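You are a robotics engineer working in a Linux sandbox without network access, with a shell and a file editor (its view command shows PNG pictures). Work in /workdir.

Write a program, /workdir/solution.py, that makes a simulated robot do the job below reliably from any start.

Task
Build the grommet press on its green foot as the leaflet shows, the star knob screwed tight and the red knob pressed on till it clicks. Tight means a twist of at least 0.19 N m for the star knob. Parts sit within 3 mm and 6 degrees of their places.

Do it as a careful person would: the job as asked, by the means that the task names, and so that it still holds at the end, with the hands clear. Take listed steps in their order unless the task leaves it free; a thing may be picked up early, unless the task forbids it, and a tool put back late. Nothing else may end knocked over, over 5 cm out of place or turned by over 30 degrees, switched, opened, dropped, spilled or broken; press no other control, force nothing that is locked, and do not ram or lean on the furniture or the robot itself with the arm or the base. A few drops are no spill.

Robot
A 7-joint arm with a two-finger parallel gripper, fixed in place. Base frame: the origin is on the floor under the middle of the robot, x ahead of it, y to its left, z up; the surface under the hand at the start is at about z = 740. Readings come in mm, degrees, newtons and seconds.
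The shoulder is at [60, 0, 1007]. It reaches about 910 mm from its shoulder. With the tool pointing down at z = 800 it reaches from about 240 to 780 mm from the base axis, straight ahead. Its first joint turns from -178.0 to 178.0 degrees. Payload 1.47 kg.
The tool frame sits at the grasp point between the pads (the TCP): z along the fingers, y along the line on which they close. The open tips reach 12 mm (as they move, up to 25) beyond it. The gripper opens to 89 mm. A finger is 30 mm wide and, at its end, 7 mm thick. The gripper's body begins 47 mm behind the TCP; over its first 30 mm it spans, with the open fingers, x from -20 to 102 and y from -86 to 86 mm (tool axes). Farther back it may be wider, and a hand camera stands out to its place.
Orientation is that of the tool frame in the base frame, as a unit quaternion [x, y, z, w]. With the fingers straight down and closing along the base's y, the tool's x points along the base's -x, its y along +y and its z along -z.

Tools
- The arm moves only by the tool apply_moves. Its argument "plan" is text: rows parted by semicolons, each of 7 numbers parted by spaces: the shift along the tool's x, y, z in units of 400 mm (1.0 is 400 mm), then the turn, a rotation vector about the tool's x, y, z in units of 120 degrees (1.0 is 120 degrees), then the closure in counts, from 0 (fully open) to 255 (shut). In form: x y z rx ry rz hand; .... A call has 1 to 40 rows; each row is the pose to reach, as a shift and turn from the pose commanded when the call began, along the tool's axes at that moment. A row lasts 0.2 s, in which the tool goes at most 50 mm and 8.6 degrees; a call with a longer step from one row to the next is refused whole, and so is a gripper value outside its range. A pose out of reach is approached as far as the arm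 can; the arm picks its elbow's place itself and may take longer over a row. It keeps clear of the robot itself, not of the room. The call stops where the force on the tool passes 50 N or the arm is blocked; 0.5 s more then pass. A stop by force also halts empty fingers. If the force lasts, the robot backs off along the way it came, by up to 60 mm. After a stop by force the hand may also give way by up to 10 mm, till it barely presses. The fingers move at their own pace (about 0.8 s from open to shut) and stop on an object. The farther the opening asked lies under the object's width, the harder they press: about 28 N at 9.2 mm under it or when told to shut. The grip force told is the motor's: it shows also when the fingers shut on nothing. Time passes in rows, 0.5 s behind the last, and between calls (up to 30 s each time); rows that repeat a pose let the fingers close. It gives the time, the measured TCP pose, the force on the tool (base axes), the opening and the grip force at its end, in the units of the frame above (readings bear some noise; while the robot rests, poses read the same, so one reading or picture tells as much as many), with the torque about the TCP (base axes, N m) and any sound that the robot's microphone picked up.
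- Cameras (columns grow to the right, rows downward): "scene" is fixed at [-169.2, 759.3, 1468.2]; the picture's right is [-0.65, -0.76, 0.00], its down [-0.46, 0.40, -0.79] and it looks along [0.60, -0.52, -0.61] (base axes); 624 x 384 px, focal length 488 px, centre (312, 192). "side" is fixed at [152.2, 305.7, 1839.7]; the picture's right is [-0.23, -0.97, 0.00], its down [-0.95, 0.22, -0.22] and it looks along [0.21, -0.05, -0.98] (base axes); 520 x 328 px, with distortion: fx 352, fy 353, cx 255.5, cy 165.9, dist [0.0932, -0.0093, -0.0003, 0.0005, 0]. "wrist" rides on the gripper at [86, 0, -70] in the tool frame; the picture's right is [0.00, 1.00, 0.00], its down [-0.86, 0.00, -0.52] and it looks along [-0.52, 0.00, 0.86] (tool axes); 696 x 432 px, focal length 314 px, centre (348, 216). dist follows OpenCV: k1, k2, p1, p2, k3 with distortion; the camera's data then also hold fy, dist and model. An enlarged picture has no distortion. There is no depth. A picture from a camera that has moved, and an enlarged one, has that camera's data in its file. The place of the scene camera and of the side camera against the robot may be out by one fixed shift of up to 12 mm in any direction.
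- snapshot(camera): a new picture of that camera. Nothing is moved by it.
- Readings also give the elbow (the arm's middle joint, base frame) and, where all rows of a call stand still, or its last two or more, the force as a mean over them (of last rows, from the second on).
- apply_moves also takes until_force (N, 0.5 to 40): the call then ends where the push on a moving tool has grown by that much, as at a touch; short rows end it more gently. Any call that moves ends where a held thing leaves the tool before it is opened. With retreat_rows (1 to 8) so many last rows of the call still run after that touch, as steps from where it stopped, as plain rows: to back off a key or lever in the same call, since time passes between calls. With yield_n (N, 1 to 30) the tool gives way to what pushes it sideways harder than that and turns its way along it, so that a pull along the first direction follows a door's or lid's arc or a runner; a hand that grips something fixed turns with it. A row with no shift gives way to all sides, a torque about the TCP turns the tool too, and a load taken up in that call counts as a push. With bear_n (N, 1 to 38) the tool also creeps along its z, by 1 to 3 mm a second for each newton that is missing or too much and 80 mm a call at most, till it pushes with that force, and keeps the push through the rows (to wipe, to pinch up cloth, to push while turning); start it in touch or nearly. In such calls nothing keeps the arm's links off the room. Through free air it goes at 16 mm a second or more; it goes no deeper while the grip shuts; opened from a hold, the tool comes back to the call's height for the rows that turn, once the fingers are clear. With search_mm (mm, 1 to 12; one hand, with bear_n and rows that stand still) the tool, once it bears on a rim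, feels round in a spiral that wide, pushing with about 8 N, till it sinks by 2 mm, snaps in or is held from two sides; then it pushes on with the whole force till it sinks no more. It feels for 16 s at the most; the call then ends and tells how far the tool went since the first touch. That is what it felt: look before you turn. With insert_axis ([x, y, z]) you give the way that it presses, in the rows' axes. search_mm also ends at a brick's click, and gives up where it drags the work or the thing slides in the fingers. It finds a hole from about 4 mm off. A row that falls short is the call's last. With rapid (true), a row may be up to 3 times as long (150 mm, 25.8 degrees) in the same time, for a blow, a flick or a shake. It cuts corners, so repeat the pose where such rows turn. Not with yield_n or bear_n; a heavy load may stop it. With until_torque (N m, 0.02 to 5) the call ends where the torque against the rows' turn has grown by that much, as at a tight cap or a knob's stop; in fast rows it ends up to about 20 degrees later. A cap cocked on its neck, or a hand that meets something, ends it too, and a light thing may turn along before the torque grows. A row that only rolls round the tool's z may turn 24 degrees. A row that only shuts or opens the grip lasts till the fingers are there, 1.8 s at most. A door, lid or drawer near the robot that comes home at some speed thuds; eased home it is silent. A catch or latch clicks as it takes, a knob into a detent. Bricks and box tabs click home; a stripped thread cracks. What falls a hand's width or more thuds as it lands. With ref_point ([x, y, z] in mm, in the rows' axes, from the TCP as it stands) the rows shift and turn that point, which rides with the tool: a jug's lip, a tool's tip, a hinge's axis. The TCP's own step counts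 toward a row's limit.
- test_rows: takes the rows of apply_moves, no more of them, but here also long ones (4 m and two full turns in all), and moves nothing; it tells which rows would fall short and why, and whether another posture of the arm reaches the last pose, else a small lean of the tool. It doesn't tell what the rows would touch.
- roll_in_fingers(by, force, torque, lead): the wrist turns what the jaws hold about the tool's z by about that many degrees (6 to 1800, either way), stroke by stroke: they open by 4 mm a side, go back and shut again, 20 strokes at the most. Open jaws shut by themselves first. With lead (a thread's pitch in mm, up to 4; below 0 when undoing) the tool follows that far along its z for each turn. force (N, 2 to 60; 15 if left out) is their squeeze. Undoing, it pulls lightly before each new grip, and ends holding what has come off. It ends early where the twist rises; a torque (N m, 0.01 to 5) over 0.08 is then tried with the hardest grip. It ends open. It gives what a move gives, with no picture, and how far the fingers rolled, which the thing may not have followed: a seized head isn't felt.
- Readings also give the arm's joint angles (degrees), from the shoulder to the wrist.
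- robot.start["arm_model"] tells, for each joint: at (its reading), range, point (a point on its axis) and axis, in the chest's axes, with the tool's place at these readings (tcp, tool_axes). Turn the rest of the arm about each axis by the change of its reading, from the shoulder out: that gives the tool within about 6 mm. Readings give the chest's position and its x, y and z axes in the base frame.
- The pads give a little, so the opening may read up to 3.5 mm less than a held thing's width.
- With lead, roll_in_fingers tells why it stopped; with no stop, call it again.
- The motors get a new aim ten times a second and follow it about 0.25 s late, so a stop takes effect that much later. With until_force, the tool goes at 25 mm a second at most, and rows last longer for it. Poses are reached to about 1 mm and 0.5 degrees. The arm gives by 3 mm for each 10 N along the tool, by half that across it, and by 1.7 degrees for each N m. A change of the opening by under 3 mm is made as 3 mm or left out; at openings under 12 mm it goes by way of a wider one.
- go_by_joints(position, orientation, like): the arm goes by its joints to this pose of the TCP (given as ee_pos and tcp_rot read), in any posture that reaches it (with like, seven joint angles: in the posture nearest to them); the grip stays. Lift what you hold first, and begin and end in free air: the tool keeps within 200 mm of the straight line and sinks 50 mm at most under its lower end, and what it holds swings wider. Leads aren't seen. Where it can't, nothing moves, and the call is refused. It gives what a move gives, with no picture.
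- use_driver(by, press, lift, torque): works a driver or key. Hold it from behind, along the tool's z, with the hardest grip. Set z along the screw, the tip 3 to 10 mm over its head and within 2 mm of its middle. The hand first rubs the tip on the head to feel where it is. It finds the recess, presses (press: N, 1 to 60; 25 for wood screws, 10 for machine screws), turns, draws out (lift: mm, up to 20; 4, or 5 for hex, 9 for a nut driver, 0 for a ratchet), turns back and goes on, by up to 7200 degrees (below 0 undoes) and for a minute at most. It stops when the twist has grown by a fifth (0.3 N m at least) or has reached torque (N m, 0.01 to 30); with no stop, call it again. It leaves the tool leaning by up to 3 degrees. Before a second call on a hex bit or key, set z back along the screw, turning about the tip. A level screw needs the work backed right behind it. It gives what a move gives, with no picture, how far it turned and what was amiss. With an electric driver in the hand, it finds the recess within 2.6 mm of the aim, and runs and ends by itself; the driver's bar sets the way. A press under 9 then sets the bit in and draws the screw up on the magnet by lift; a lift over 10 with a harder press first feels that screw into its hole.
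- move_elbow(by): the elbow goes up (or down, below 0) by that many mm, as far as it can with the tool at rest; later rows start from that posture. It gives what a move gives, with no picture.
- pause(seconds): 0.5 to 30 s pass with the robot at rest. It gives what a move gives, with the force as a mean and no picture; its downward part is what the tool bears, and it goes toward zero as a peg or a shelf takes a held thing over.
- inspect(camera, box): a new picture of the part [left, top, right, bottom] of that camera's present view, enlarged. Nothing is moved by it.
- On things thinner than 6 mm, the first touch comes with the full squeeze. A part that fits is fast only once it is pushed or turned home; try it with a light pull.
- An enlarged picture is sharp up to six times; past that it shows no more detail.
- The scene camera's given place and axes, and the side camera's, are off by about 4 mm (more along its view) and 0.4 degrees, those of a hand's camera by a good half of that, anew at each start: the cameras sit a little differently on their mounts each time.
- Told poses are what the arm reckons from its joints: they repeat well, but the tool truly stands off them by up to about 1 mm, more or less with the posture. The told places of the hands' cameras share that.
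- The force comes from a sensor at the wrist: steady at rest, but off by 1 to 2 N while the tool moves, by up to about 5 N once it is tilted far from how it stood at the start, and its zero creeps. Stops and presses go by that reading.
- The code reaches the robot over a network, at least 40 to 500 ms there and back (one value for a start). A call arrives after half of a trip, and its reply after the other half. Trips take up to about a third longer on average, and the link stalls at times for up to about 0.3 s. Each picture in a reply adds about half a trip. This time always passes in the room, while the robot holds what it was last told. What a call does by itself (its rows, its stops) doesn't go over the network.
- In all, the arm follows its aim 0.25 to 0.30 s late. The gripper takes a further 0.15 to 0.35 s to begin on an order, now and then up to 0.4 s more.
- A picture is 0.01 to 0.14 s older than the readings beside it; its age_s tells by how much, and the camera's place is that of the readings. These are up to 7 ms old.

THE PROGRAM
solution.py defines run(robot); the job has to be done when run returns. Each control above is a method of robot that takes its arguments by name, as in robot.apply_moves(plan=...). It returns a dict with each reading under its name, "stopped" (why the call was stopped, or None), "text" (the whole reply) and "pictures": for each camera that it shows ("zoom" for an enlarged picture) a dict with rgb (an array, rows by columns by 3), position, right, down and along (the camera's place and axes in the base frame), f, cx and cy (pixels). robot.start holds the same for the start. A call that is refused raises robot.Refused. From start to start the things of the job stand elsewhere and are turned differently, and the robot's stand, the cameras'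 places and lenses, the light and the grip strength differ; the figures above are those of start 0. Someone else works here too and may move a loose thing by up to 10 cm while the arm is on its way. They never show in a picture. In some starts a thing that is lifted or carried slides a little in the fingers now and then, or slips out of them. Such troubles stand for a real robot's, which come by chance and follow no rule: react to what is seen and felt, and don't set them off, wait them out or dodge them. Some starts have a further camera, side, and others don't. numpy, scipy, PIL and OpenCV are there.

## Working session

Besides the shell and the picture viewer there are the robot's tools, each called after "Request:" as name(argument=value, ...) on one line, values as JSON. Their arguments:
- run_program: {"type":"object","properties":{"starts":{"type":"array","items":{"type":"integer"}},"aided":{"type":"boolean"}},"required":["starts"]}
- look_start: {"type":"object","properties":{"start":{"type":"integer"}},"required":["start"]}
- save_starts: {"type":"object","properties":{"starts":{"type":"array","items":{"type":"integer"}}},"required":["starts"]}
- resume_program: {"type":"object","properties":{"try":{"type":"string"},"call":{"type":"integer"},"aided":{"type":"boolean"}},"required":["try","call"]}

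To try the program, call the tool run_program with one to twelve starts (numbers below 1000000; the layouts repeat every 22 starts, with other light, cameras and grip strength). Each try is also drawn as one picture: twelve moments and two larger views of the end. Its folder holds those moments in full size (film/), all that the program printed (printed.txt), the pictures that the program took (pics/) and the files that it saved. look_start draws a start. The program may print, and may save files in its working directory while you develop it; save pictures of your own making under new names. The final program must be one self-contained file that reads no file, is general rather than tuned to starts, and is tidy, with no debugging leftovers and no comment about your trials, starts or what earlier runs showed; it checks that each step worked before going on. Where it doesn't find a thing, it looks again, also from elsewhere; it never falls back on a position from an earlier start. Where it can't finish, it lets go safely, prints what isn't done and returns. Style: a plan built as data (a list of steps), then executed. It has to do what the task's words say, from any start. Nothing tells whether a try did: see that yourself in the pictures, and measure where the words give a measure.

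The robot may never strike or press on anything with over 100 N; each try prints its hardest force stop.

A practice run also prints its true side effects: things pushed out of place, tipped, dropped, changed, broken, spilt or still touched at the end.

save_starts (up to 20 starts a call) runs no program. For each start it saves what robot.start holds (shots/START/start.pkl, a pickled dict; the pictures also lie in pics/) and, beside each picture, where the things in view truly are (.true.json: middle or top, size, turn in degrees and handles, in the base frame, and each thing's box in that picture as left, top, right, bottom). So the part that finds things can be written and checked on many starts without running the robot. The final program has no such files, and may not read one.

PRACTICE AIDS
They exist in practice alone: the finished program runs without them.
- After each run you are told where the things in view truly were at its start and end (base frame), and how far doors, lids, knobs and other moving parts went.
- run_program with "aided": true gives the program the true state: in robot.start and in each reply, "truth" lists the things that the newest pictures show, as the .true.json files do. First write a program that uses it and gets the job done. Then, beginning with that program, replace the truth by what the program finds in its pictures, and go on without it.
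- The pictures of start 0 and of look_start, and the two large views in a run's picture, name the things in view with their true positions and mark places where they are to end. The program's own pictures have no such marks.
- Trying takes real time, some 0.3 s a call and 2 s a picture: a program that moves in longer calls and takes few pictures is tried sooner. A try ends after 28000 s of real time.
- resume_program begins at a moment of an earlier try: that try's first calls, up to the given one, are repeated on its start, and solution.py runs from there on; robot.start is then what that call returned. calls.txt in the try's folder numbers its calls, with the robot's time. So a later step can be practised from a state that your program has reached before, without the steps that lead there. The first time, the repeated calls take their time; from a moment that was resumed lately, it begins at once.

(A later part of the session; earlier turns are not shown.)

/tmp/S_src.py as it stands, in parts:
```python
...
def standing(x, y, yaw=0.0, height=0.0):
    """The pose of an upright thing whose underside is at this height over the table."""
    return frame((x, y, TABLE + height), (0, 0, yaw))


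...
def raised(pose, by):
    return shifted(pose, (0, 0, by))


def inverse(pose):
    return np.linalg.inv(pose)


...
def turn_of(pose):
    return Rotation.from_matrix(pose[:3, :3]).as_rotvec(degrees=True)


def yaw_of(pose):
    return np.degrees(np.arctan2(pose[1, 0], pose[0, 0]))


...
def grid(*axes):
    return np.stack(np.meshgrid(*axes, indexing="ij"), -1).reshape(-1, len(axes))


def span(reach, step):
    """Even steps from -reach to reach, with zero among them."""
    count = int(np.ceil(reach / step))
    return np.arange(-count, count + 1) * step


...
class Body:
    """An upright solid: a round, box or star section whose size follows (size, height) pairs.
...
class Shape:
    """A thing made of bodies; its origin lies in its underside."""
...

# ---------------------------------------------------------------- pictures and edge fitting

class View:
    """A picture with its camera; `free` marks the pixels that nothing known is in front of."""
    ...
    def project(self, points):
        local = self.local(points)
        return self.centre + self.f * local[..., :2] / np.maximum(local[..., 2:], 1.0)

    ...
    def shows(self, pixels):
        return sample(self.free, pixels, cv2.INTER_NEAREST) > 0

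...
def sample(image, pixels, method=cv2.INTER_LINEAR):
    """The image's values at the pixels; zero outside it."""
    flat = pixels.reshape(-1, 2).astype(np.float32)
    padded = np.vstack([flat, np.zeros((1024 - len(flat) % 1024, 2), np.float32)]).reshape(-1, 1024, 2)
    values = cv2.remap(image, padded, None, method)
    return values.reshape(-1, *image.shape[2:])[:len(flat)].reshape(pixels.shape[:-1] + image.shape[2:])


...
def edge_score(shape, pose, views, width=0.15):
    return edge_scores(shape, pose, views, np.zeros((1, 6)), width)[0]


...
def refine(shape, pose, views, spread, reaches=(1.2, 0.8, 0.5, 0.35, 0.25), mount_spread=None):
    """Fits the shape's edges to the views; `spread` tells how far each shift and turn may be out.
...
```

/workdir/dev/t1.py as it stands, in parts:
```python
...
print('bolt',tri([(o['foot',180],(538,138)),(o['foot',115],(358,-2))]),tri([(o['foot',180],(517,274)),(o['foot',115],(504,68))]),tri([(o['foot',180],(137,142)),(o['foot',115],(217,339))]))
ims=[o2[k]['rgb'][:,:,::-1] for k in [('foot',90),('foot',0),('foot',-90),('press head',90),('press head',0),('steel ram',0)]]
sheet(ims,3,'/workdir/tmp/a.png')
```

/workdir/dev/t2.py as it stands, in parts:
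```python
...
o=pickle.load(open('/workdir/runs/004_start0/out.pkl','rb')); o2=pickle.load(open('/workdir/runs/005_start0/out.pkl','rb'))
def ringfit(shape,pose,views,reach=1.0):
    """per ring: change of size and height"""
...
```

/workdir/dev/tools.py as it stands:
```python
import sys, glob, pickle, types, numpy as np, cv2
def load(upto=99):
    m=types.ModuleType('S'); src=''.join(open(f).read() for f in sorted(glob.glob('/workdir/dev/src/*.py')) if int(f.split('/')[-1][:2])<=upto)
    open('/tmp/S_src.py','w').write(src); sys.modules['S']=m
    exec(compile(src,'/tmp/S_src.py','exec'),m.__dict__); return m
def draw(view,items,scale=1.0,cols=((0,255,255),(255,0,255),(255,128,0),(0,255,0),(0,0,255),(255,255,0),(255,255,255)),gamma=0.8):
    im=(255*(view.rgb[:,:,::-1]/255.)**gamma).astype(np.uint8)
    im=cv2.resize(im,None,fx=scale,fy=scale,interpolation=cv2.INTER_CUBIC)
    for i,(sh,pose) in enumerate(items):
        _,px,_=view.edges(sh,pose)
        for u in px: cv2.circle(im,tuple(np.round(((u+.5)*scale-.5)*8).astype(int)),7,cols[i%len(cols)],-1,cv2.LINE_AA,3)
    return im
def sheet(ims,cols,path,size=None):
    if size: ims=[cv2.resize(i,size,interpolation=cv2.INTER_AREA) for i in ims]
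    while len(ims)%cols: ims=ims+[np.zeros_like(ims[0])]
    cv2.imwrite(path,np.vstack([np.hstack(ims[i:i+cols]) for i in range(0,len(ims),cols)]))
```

View /workdir/tmp/a.png

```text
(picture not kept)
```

```bash
cd /workdir/dev; cat > t3.py <<'EOF'
from t2 import *
import sys
FOOT=Shape(Body('box',[(44,1),(44,15)],longer=50,at=(40,0)),
  Body('box',[(10,16),(10,111),(8,113)]),Body('round',[(5,113),(5,127),(4,130)]),
  Body('round',[(18,16),(18,32)],[(5.1,16),(5.1,31),(6.2,32)],at=(80,0)),
  *[Body('round',[(6.5,16),(6.5,21)],at=(40+x,y)) for x in(-80,80) for y in(-30,30)])
views=[View(o2[n,y]) for n in('foot','stud','boss') for y in (180,90,0,-90)]
M0=inverse(views[0].told)@raised(views[0].told,-4)
for v in views: v.told=v.told@M0; v.pose=v.told
pose=refine(FOOT,standing(520.5,190.4,90),views,[2,2,0,0,0,2],(1,.7,.5,.3,.2),mount_spread=[2,2,2,.3,.3,.3])
M=M0@inverse(views[0].told)@views[0].pose; print(pose[:3,3],yaw_of(pose),M[:3,3],turn_of(M),edge_score(FOOT,pose,views))
ringfit(Shape(*FOOT.bodies[:1]),pose,views,1.0)
ims=[]
P={'brass die':(Shape(Body('round',[(11,14),(11,26)]),Body('round',[(3,26),(2,29)])),standing(521,407,0,22)),
'square riser':(Shape(Body('box',[(16,0),(16,64)],[(10.5,0),(10.5,62.5),(12,64)])),standing(589,91,113)),
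'press head':(Shape(Body('box',[(18,0),(18,34)],[(10.5,0),(10.5,32.5),(12,34)]),Body('box',[(11,2),(11,32)],longer=17,at=(42,0)),Body('round',[(17,0),(17,34)],[(7.5,0),(7.5,32.5),(9,34)],at=(80,0)),Body('round',[(15.5,34),(15.5,39)],[(11,34),(11,37.5),(12.5,39)],at=(80,0))),standing(583+40*np.cos(np.radians(104)),-85+40*np.sin(np.radians(104)),104+180)),
'return spring':(Shape(Body('round',[(10.1,1),(10.1,29)],[(8.1,1),(8.1,29)])),standing(350,275)),
'steel ram':(Shape(Body('round',[(7,31),(7,82)]),Body('round',[(12,82),(12,88)]),Body('round',[(4.5,88),(4.5,100.5),(3,102)])),standing(529,466,0,5)),
'star knob':(Shape(Body('round',[(11,0),(11,10)]),Body('star',[(18.4,10),(18.4,22),(16.6,24)])),standing(434,106,88)),
'palm knob':(Shape(Body('round',[(11,0),(11,17)]),Body('round',[(22,17),(22,26)])),standing(356,577))}
for n,(sh,pose) in P.items():
    vs=[View(o[n,y],M) for y in (180,115)]+[View(o2[n,y],M) for y in (-90,0,90) if (n,y) in o2]
    if n=='brass die': vs+=[View(o2['steel ram',y],M) for y in (0,90)]
    yaw=2 if n in('square riser','press head','star knob') else 0
    pose=refine(sh,pose,vs,[.7,.7,0,0,0,yaw],(1.5,1,.7,.5,.3))
    print(n,pose[:3,3],yaw_of(pose),edge_score(sh,pose,vs)); ringfit(sh,pose,vs,1.0)
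    ims+=[draw(v,[(sh,pose)]) for v in (vs[:1] if len(vs)==2 else [vs[0],vs[3]])]
sheet(ims[:1]+ims[2:],3,'/workdir/tmp/a.png',(522,324))
np.save('/workdir/tmp/M0.npy',M)
EOF
time python3 t3.py
```

```text
[520.57 190.41 740.  ] 90.01457430618191 [ 0.11 -2.78  3.28] [-0.1  -0.01  0.26] 0.7150885130646678
 body 0 ring 0 (44.0, 1.0) -> [44.53  0.6  50.   -0.  ] n 48 w 0.58
 body 0 ring 1 (44.0, 15.0) -> [44.62 13.6  49.96 -0.02] n 511 w 0.39
brass die [521.98 406.76 762.  ] 0.0 0.7199541554860459
 body 0 ring 0 (11.0, 14.0) -> [10.96 13.98  0.    0.04] n 190 w 0.66
 body 0 ring 1 (11.0, 26.0) -> [10.78 25.02  0.    0.21] n 377 w 0.49
 body 1 ring 0 (3.0, 26.0) -> [ 2.99 26.    0.    0.  ] n 284 w 0.61
 body 1 ring 1 (2.0, 29.0) -> [ 1.94 28.73  0.    0.02] n 384 w 0.40
square riser [589.98  91.17 740.  ] 112.49496523370358 0.7747871273836179
 body 0 ring 0 (16.0, 0.0) -> [15.97  0.27  0.    0.03] n 72 w 0.71
 body 0 ring 1 (16.0, 64.0) -> [15.99 63.92  0.   -0.02] n 192 w 0.82
 body 0 ring 3 (10.5, 62.5) -> [10.22 62.47  0.   -0.03] n 192 w 0.91
 body 0 ring 4 (12.0, 64.0) -> [11.79 64.03 -0.   -0.04] n 192 w 0.65
press head [574.62 -46.16 740.  ] -76.70647716053297 0.6345203849227982
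 body 0 ring 0 (18.0, 0.0) -> [18.07 -0.12 -0.    0.14] n 114 w 0.34
 body 0 ring 1 (18.0, 34.0) -> [17.97 33.88 -0.    0.05] n 464 w 0.40
 body 0 ring 2 (10.5, 0.0) -> [10.34  1.14 -0.    0.11] n 142 w 0.43
 body 0 ring 3 (10.5, 32.5) -> [10.17 32.44 -0.    0.12] n 480 w 0.50
 body 0 ring 4 (12.0, 34.0) -> [11.75 34.01  0.    0.14] n 480 w 0.40
 body 1 ring 0 (11.0, 2.0) -> [10.44 -0.14 17.   -0.  ] n 81 w 0.31
 body 1 ring 1 (11.0, 32.0) -> [10.97 33.63 17.   -0.  ] n 219 w 0.32
 body 2 ring 0 (17.0, 0.0) -> [17.16 -0.96  0.    0.55] n 104 w 0.39
 body 2 ring 1 (17.0, 34.0) -> [17.21 33.67  0.   -0.01] n 306 w 0.24
 body 2 ring 2 (7.5, 0.0) -> [ 7.86 -1.41  0.   -0.68] n 38 w 0.21
 body 2 ring 3 (7.5, 32.5) -> [ 7.75 32.18  0.    0.02] n 448 w 0.23
 body 2 ring 4 (9.0, 34.0) -> [ 9.31 34.02  0.    0.1 ] n 424 w 0.21
 body 3 ring 0 (15.5, 34.0) -> [15.35 33.1   0.    0.17] n 225 w 0.22
 body 3 ring 1 (15.5, 39.0) -> [15.93 39.34  0.    0.14] n 480 w 0.17
 body 3 ring 2 (11.0, 34.0) -> [10.59 35.47  0.   -0.07] n 250 w 0.21
 body 3 ring 3 (11.0, 37.5) -> [11.04 37.14  0.   -0.05] n 480 w 0.18
 body 3 ring 4 (12.5, 39.0) -> [12.28 39.09  0.    0.12] n 480 w 0.18
return spring [350.2  275.33 740.  ] 0.0 0.5395576457823673
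 body 0 ring 0 (10.1, 1.0) -> [10.31  1.47  0.    0.37] n 95 w 0.47
 body 0 ring 1 (10.1, 29.0) -> [10.14 28.58  0.    0.19] n 192 w 0.40
 body 0 ring 2 (8.1, 1.0) -> [8.09 0.78 0.   0.97] n 36 w 0.58
 body 0 ring 3 (8.1, 29.0) -> [ 8.32 28.86  0.   -0.11] n 192 w 0.40
steel ram [529.63 466.23 745.  ] 0.0 0.5275895807096247
 body 0 ring 0 (7.0, 31.0) -> [ 7.36 30.07  0.    0.08] n 245 w 0.40
 body 1 ring 0 (12.0, 82.0) -> [11.96 81.58  0.    0.46] n 233 w 0.49
 body 1 ring 1 (12.0, 88.0) -> [11.86 87.44  0.    0.27] n 450 w 0.34
 body 2 ring 0 (4.5, 88.0) -> [ 4.67 86.99  0.    0.58] n 254 w 0.37
 body 2 ring 1 (4.5, 100.5) -> [ 4.94 99.98  0.    0.37] n 480 w 0.39
 body 2 ring 2 (3.0, 102.0) -> [  3.58 101.93   0.     0.53] n 480 w 0.41
star knob [434.59 105.9  740.  ] 87.78608051575812 0.37216287526003294
 body 1 ring 0 (18.4, 10.0) -> [18.2   9.65  0.    0.1 ] n 77 w 0.26
 body 1 ring 1 (18.4, 22.0) -> [18.82 22.7   0.   -0.09] n 192 w 0.31
 body 1 ring 2 (16.6, 24.0) -> [17.1  25.32  0.    0.07] n 192 w 0.24
palm knob [356.85 577.49 740.  ] 0.0 0.7956922150730505
 body 1 ring 0 (22.0, 17.0) -> [21.95 16.16  0.    0.3 ] n 84 w 0.32
 body 1 ring 1 (22.0, 26.0) -> [22.   26.    0.    0.02] n 192 w 0.44
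real	0m4.611s
user	0m4.090s
sys	0m0.526s
```

View /workdir/tmp/a.png

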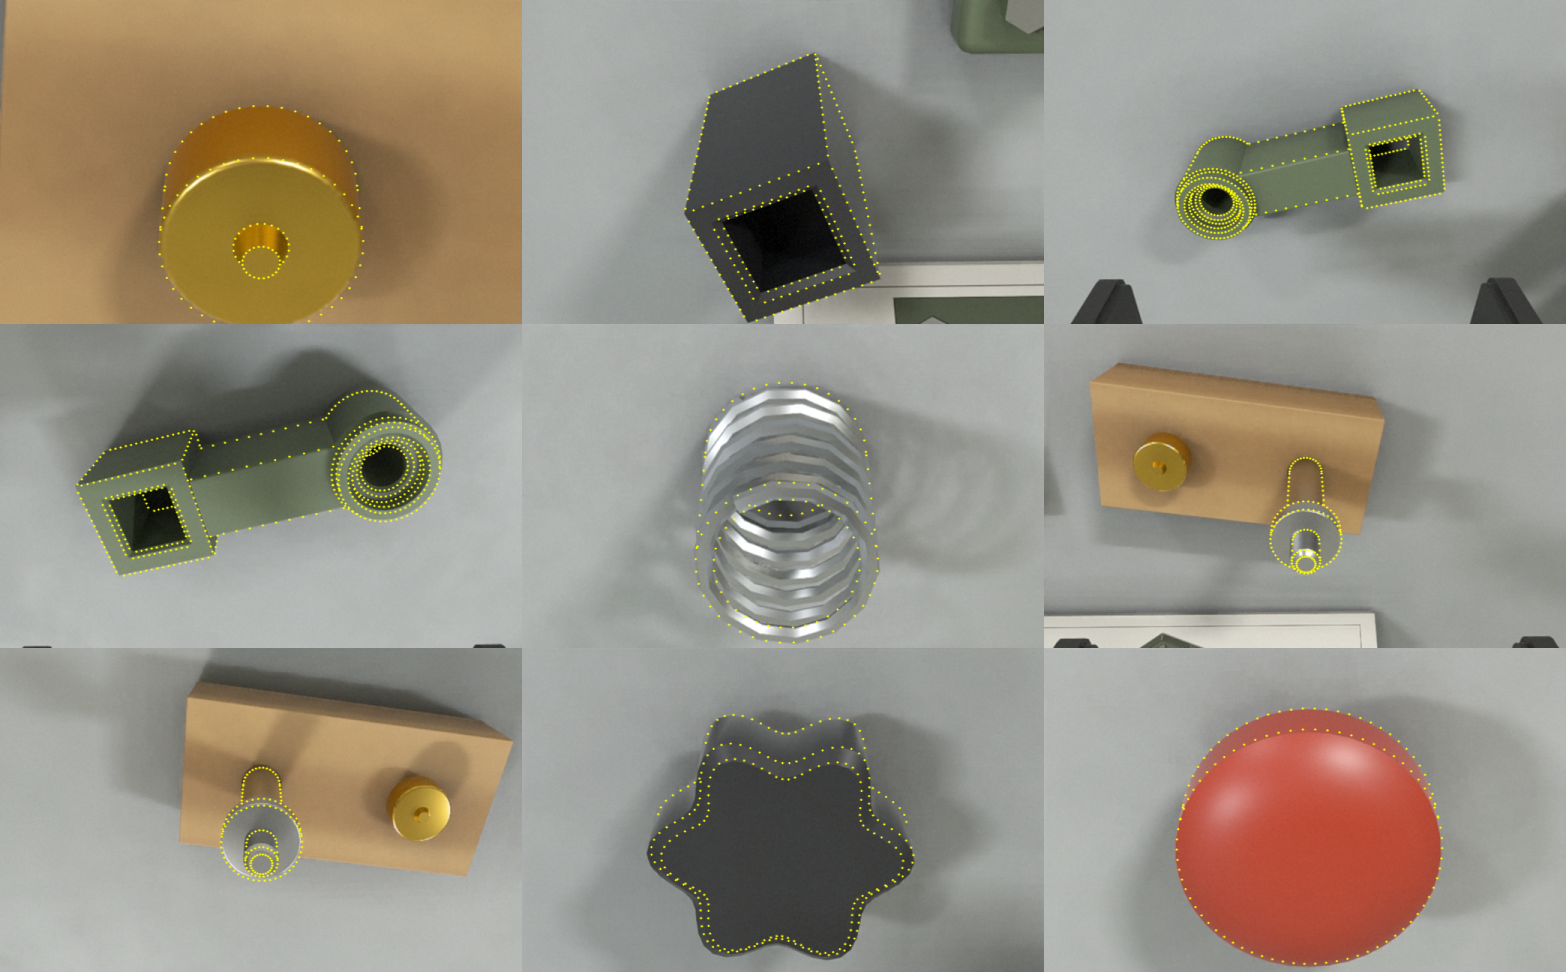

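Request:
save_starts(starts=[22,23,24,25,26,27,28,29,30,31,32,33,44,45,46,47,48,49,50,51])

```text
shots/22: start.pkl, pics/000_scene.true.json, pics/000_wrist.true.json, pics/000_side.true.json
shots/23: start.pkl, pics/000_scene.true.json, pics/000_wrist.true.json, pics/000_side.true.json
shots/24: start.pkl, pics/000_scene.true.json, pics/000_wrist.true.json, pics/000_side.true.json
shots/25: start.pkl, pics/000_scene.true.json, pics/000_wrist.true.json, pics/000_side.true.json
shots/26: start.pkl, pics/000_scene.true.json, pics/000_wrist.true.json, pics/000_side.true.json
shots/27: start.pkl, pics/000_scene.true.json, pics/000_wrist.true.json, pics/000_side.true.json
shots/28: start.pkl, pics/000_scene.true.json, pics/000_wrist.true.json, pics/000_side.true.json
shots/29: start.pkl, pics/000_scene.true.json, pics/000_wrist.true.json, pics/000_side.true.json
shots/30: start.pkl, pics/000_scene.true.json, pics/000_wrist.true.json, pics/000_side.true.json
shots/31: start.pkl, pics/000_scene.true.json, pics/000_wrist.true.json, pics/000_side.true.json
shots/32: start.pkl, pics/000_scene.true.json, pics/000_wrist.true.json, pics/000_side.true.json
shots/33: start.pkl, pics/000_scene.true.json, pics/000_wrist.true.json, pics/000_side.true.json
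shots/44: start.pkl, pics/000_scene.true.json, pics/000_wrist.true.json, pics/000_side.true.json
shots/45: start.pkl, pics/000_scene.true.json, pics/000_wrist.true.json, pics/000_side.true.json
shots/46: start.pkl, pics/000_scene.true.json, pics/000_wrist.true.json, pics/000_side.true.json
shots/47: start.pkl, pics/000_scene.true.json, pics/000_wrist.true.json, pics/000_side.true.json
shots/48: start.pkl, pics/000_scene.true.json, pics/000_wrist.true.json, pics/000_side.true.json
shots/49: start.pkl, pics/000_scene.true.json, pics/000_wrist.true.json, pics/000_side.true.json
shots/50: start.pkl, pics/000_scene.true.json, pics/000_wrist.true.json, pics/000_side.true.json
shots/51: start.pkl, pics/000_scene.true.json, pics/000_wrist.true.json, pics/000_side.true.json
```

```bash
cd /workdir/dev
cat > t4.py <<'EOF'
from tools import *
S=load(); from S import *
import json
np.set_printoptions(precision=2,suppress=True,linewidth=170)
st={}
for d in sorted(glob.glob('/workdir/shots/*'),key=lambda s:int(s.split('/')[-1])):
    s=pickle.load(open(d+'/start.pkl','rb'))
    for cam in ('wrist','scene'):
        v=View(s['pictures'][cam]); T={t['name']:t for t in json.load(open(d+f'/pics/000_{cam}.true.json'))['things']}
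        if 'square riser' not in T and 'press head' not in T: continue
        c=np.mean([t['centre'] for n,t in T.items() if n in('square riser','press head','palm knob','star knob','brass die')],0)
        P=grid(span(150,10)+c[0]-30,span(150,10)+c[1],[740.]); px=v.project(P); px=px[v.shows(px)]
        L=np.log(v.rgb.astype(np.float32)+6); w=np.median(sample(L,px),0)
        st.setdefault((cam,'white'),[]).append(np.exp(w)-6)
        for n,t in T.items():
            if 'size' not in t: continue
            p=np.array(t['centre'],float)
            if n=='press head': p[2]=774
            if n in('star knob','palm knob'): p[2]=762
            if n=='brass die': p[2]=786
            if n=='die holder': p[2]=776
            u=v.project(p[None])
            if cam=='scene': b=t['box']; u=np.array([[(b[0]+b[2])/2,(b[1]+b[3])/2]])
            if not v.shows(u)[0]: continue
            q=np.median(sample(L,u+grid([-1,0,1],[-1,0,1])),0)-w
            st.setdefault((cam,n),[]).append([q[0]-q[1],q[2]-q[1],q[1]])
for k,v in sorted(st.items()):
    v=np.array(v); print(k,len(v),*[np.percentile(v[:,i],[5,20,50,80,95]) for i in range(3)])
EOF
python3 t4.py
```

```text
('scene', 'brass die') 32 [0.22 0.25 0.27 0.3  0.33] [-1.35 -1.22 -1.12 -1.06 -1.02] [-0.57 -0.43 -0.34 -0.25 -0.11]
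('scene', 'die holder') 18 [0.22 0.27 0.29 0.31 0.48] [-1.7  -1.22 -0.44 -0.4  -0.34] [-0.96 -0.57 -0.4  -0.26 -0.15]
('scene', 'leaflet') 11 [0.01 0.03 0.04 0.04 0.04] [-0.04 -0.04 -0.03 -0.03 -0.03] [0.26 0.28 0.41 0.44 0.49]
('scene', 'palm knob') 32 [0.92 0.98 1.02 1.07 1.1 ] [-0.33 -0.3  -0.25 -0.21 -0.19] [-1.01 -0.93 -0.87 -0.81 -0.75]
('scene', 'press head') 32 [-0.16 -0.14 -0.1  -0.08 -0.06] [-0.28 -0.27 -0.25 -0.23 -0.1 ] [-0.83 -0.62 -0.37 -0.26 -0.21]
('scene', 'return spring') 32 [-0.06 -0.04 -0.01  0.    0.02] [-0.04 -0.02 -0.    0.02  0.05] [-0.94 -0.58 -0.41 -0.28 -0.17]
('scene', 'square riser') 32 [-0.07 -0.04 -0.01  0.01  0.02] [-0.02  0.01  0.03  0.05  0.07] [-1.48 -1.4  -1.27 -1.1  -1.  ]
('scene', 'star knob') 32 [-0.05 -0.02  0.    0.02  0.03] [-0.01 -0.    0.01  0.03  0.06] [-1.2  -1.12 -0.96 -0.86 -0.81]
('scene', 'steel ram') 32 [0.02 0.04 0.1  0.13 0.17] [-0.2  -0.15 -0.09 -0.05 -0.01] [-0.56 -0.51 -0.36 -0.32 -0.28]
('scene', 'white') 32 [ 86.45  92.51 100.7  111.45 139.91] [ 82.12  92.59 103.47 114.25 140.42] [ 81.12  86.76 103.58 115.2  134.31]
('wrist', 'brass die') 31 [0.23 0.26 0.28 0.3  0.33] [-1.52 -1.31 -1.19 -1.11 -1.02] [-0.66 -0.56 -0.44 -0.32 -0.22]
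('wrist', 'die holder') 18 [0.26 0.28 0.3  0.31 0.32] [-0.48 -0.46 -0.45 -0.43 -0.4 ] [-0.44 -0.4  -0.36 -0.25 -0.2 ]
('wrist', 'leaflet') 11 [-0.02  0.03  0.05  0.05  0.07] [-0.05 -0.04 -0.03  0.02  0.03] [-1.21 -1.14  0.21  0.41  0.43]
('wrist', 'palm knob') 27 [0.98 1.01 1.04 1.07 1.1 ] [-0.32 -0.31 -0.27 -0.25 -0.24] [-1.13 -1.03 -0.92 -0.9  -0.81]
('wrist', 'press head') 32 [-0.14 -0.12 -0.1  -0.09 -0.08] [-0.29 -0.27 -0.26 -0.24 -0.21] [-0.41 -0.37 -0.31 -0.23 -0.15]
('wrist', 'return spring') 28 [-0.04 -0.02 -0.01  0.01  0.03] [-0.02 -0.01  0.01  0.03  0.04] [-0.88 -0.62 -0.45 -0.26 -0.11]
('wrist', 'square riser') 28 [-0.06 -0.05 -0.01  0.02  0.03] [-0.03  0.    0.03  0.04  0.05] [-2.43 -1.45 -1.2  -1.02 -0.91]
('wrist', 'star knob') 28 [-0.04 -0.02 -0.    0.01  0.03] [-0.03 -0.01  0.02  0.03  0.05] [-1.16 -1.11 -1.03 -0.94 -0.89]
('wrist', 'steel ram') 27 [0.12 0.15 0.25 0.28 0.3 ] [-0.45 -0.41 -0.33 -0.19 -0.14] [-0.72 -0.64 -0.54 -0.38 -0.33]
('wrist', 'white') 32 [ 88.8   95.17 108.51 129.85 141.05] [ 91.39  99.98 109.54 132.35 148.13] [ 90.23 101.37 105.4  132.79 154.16]
```

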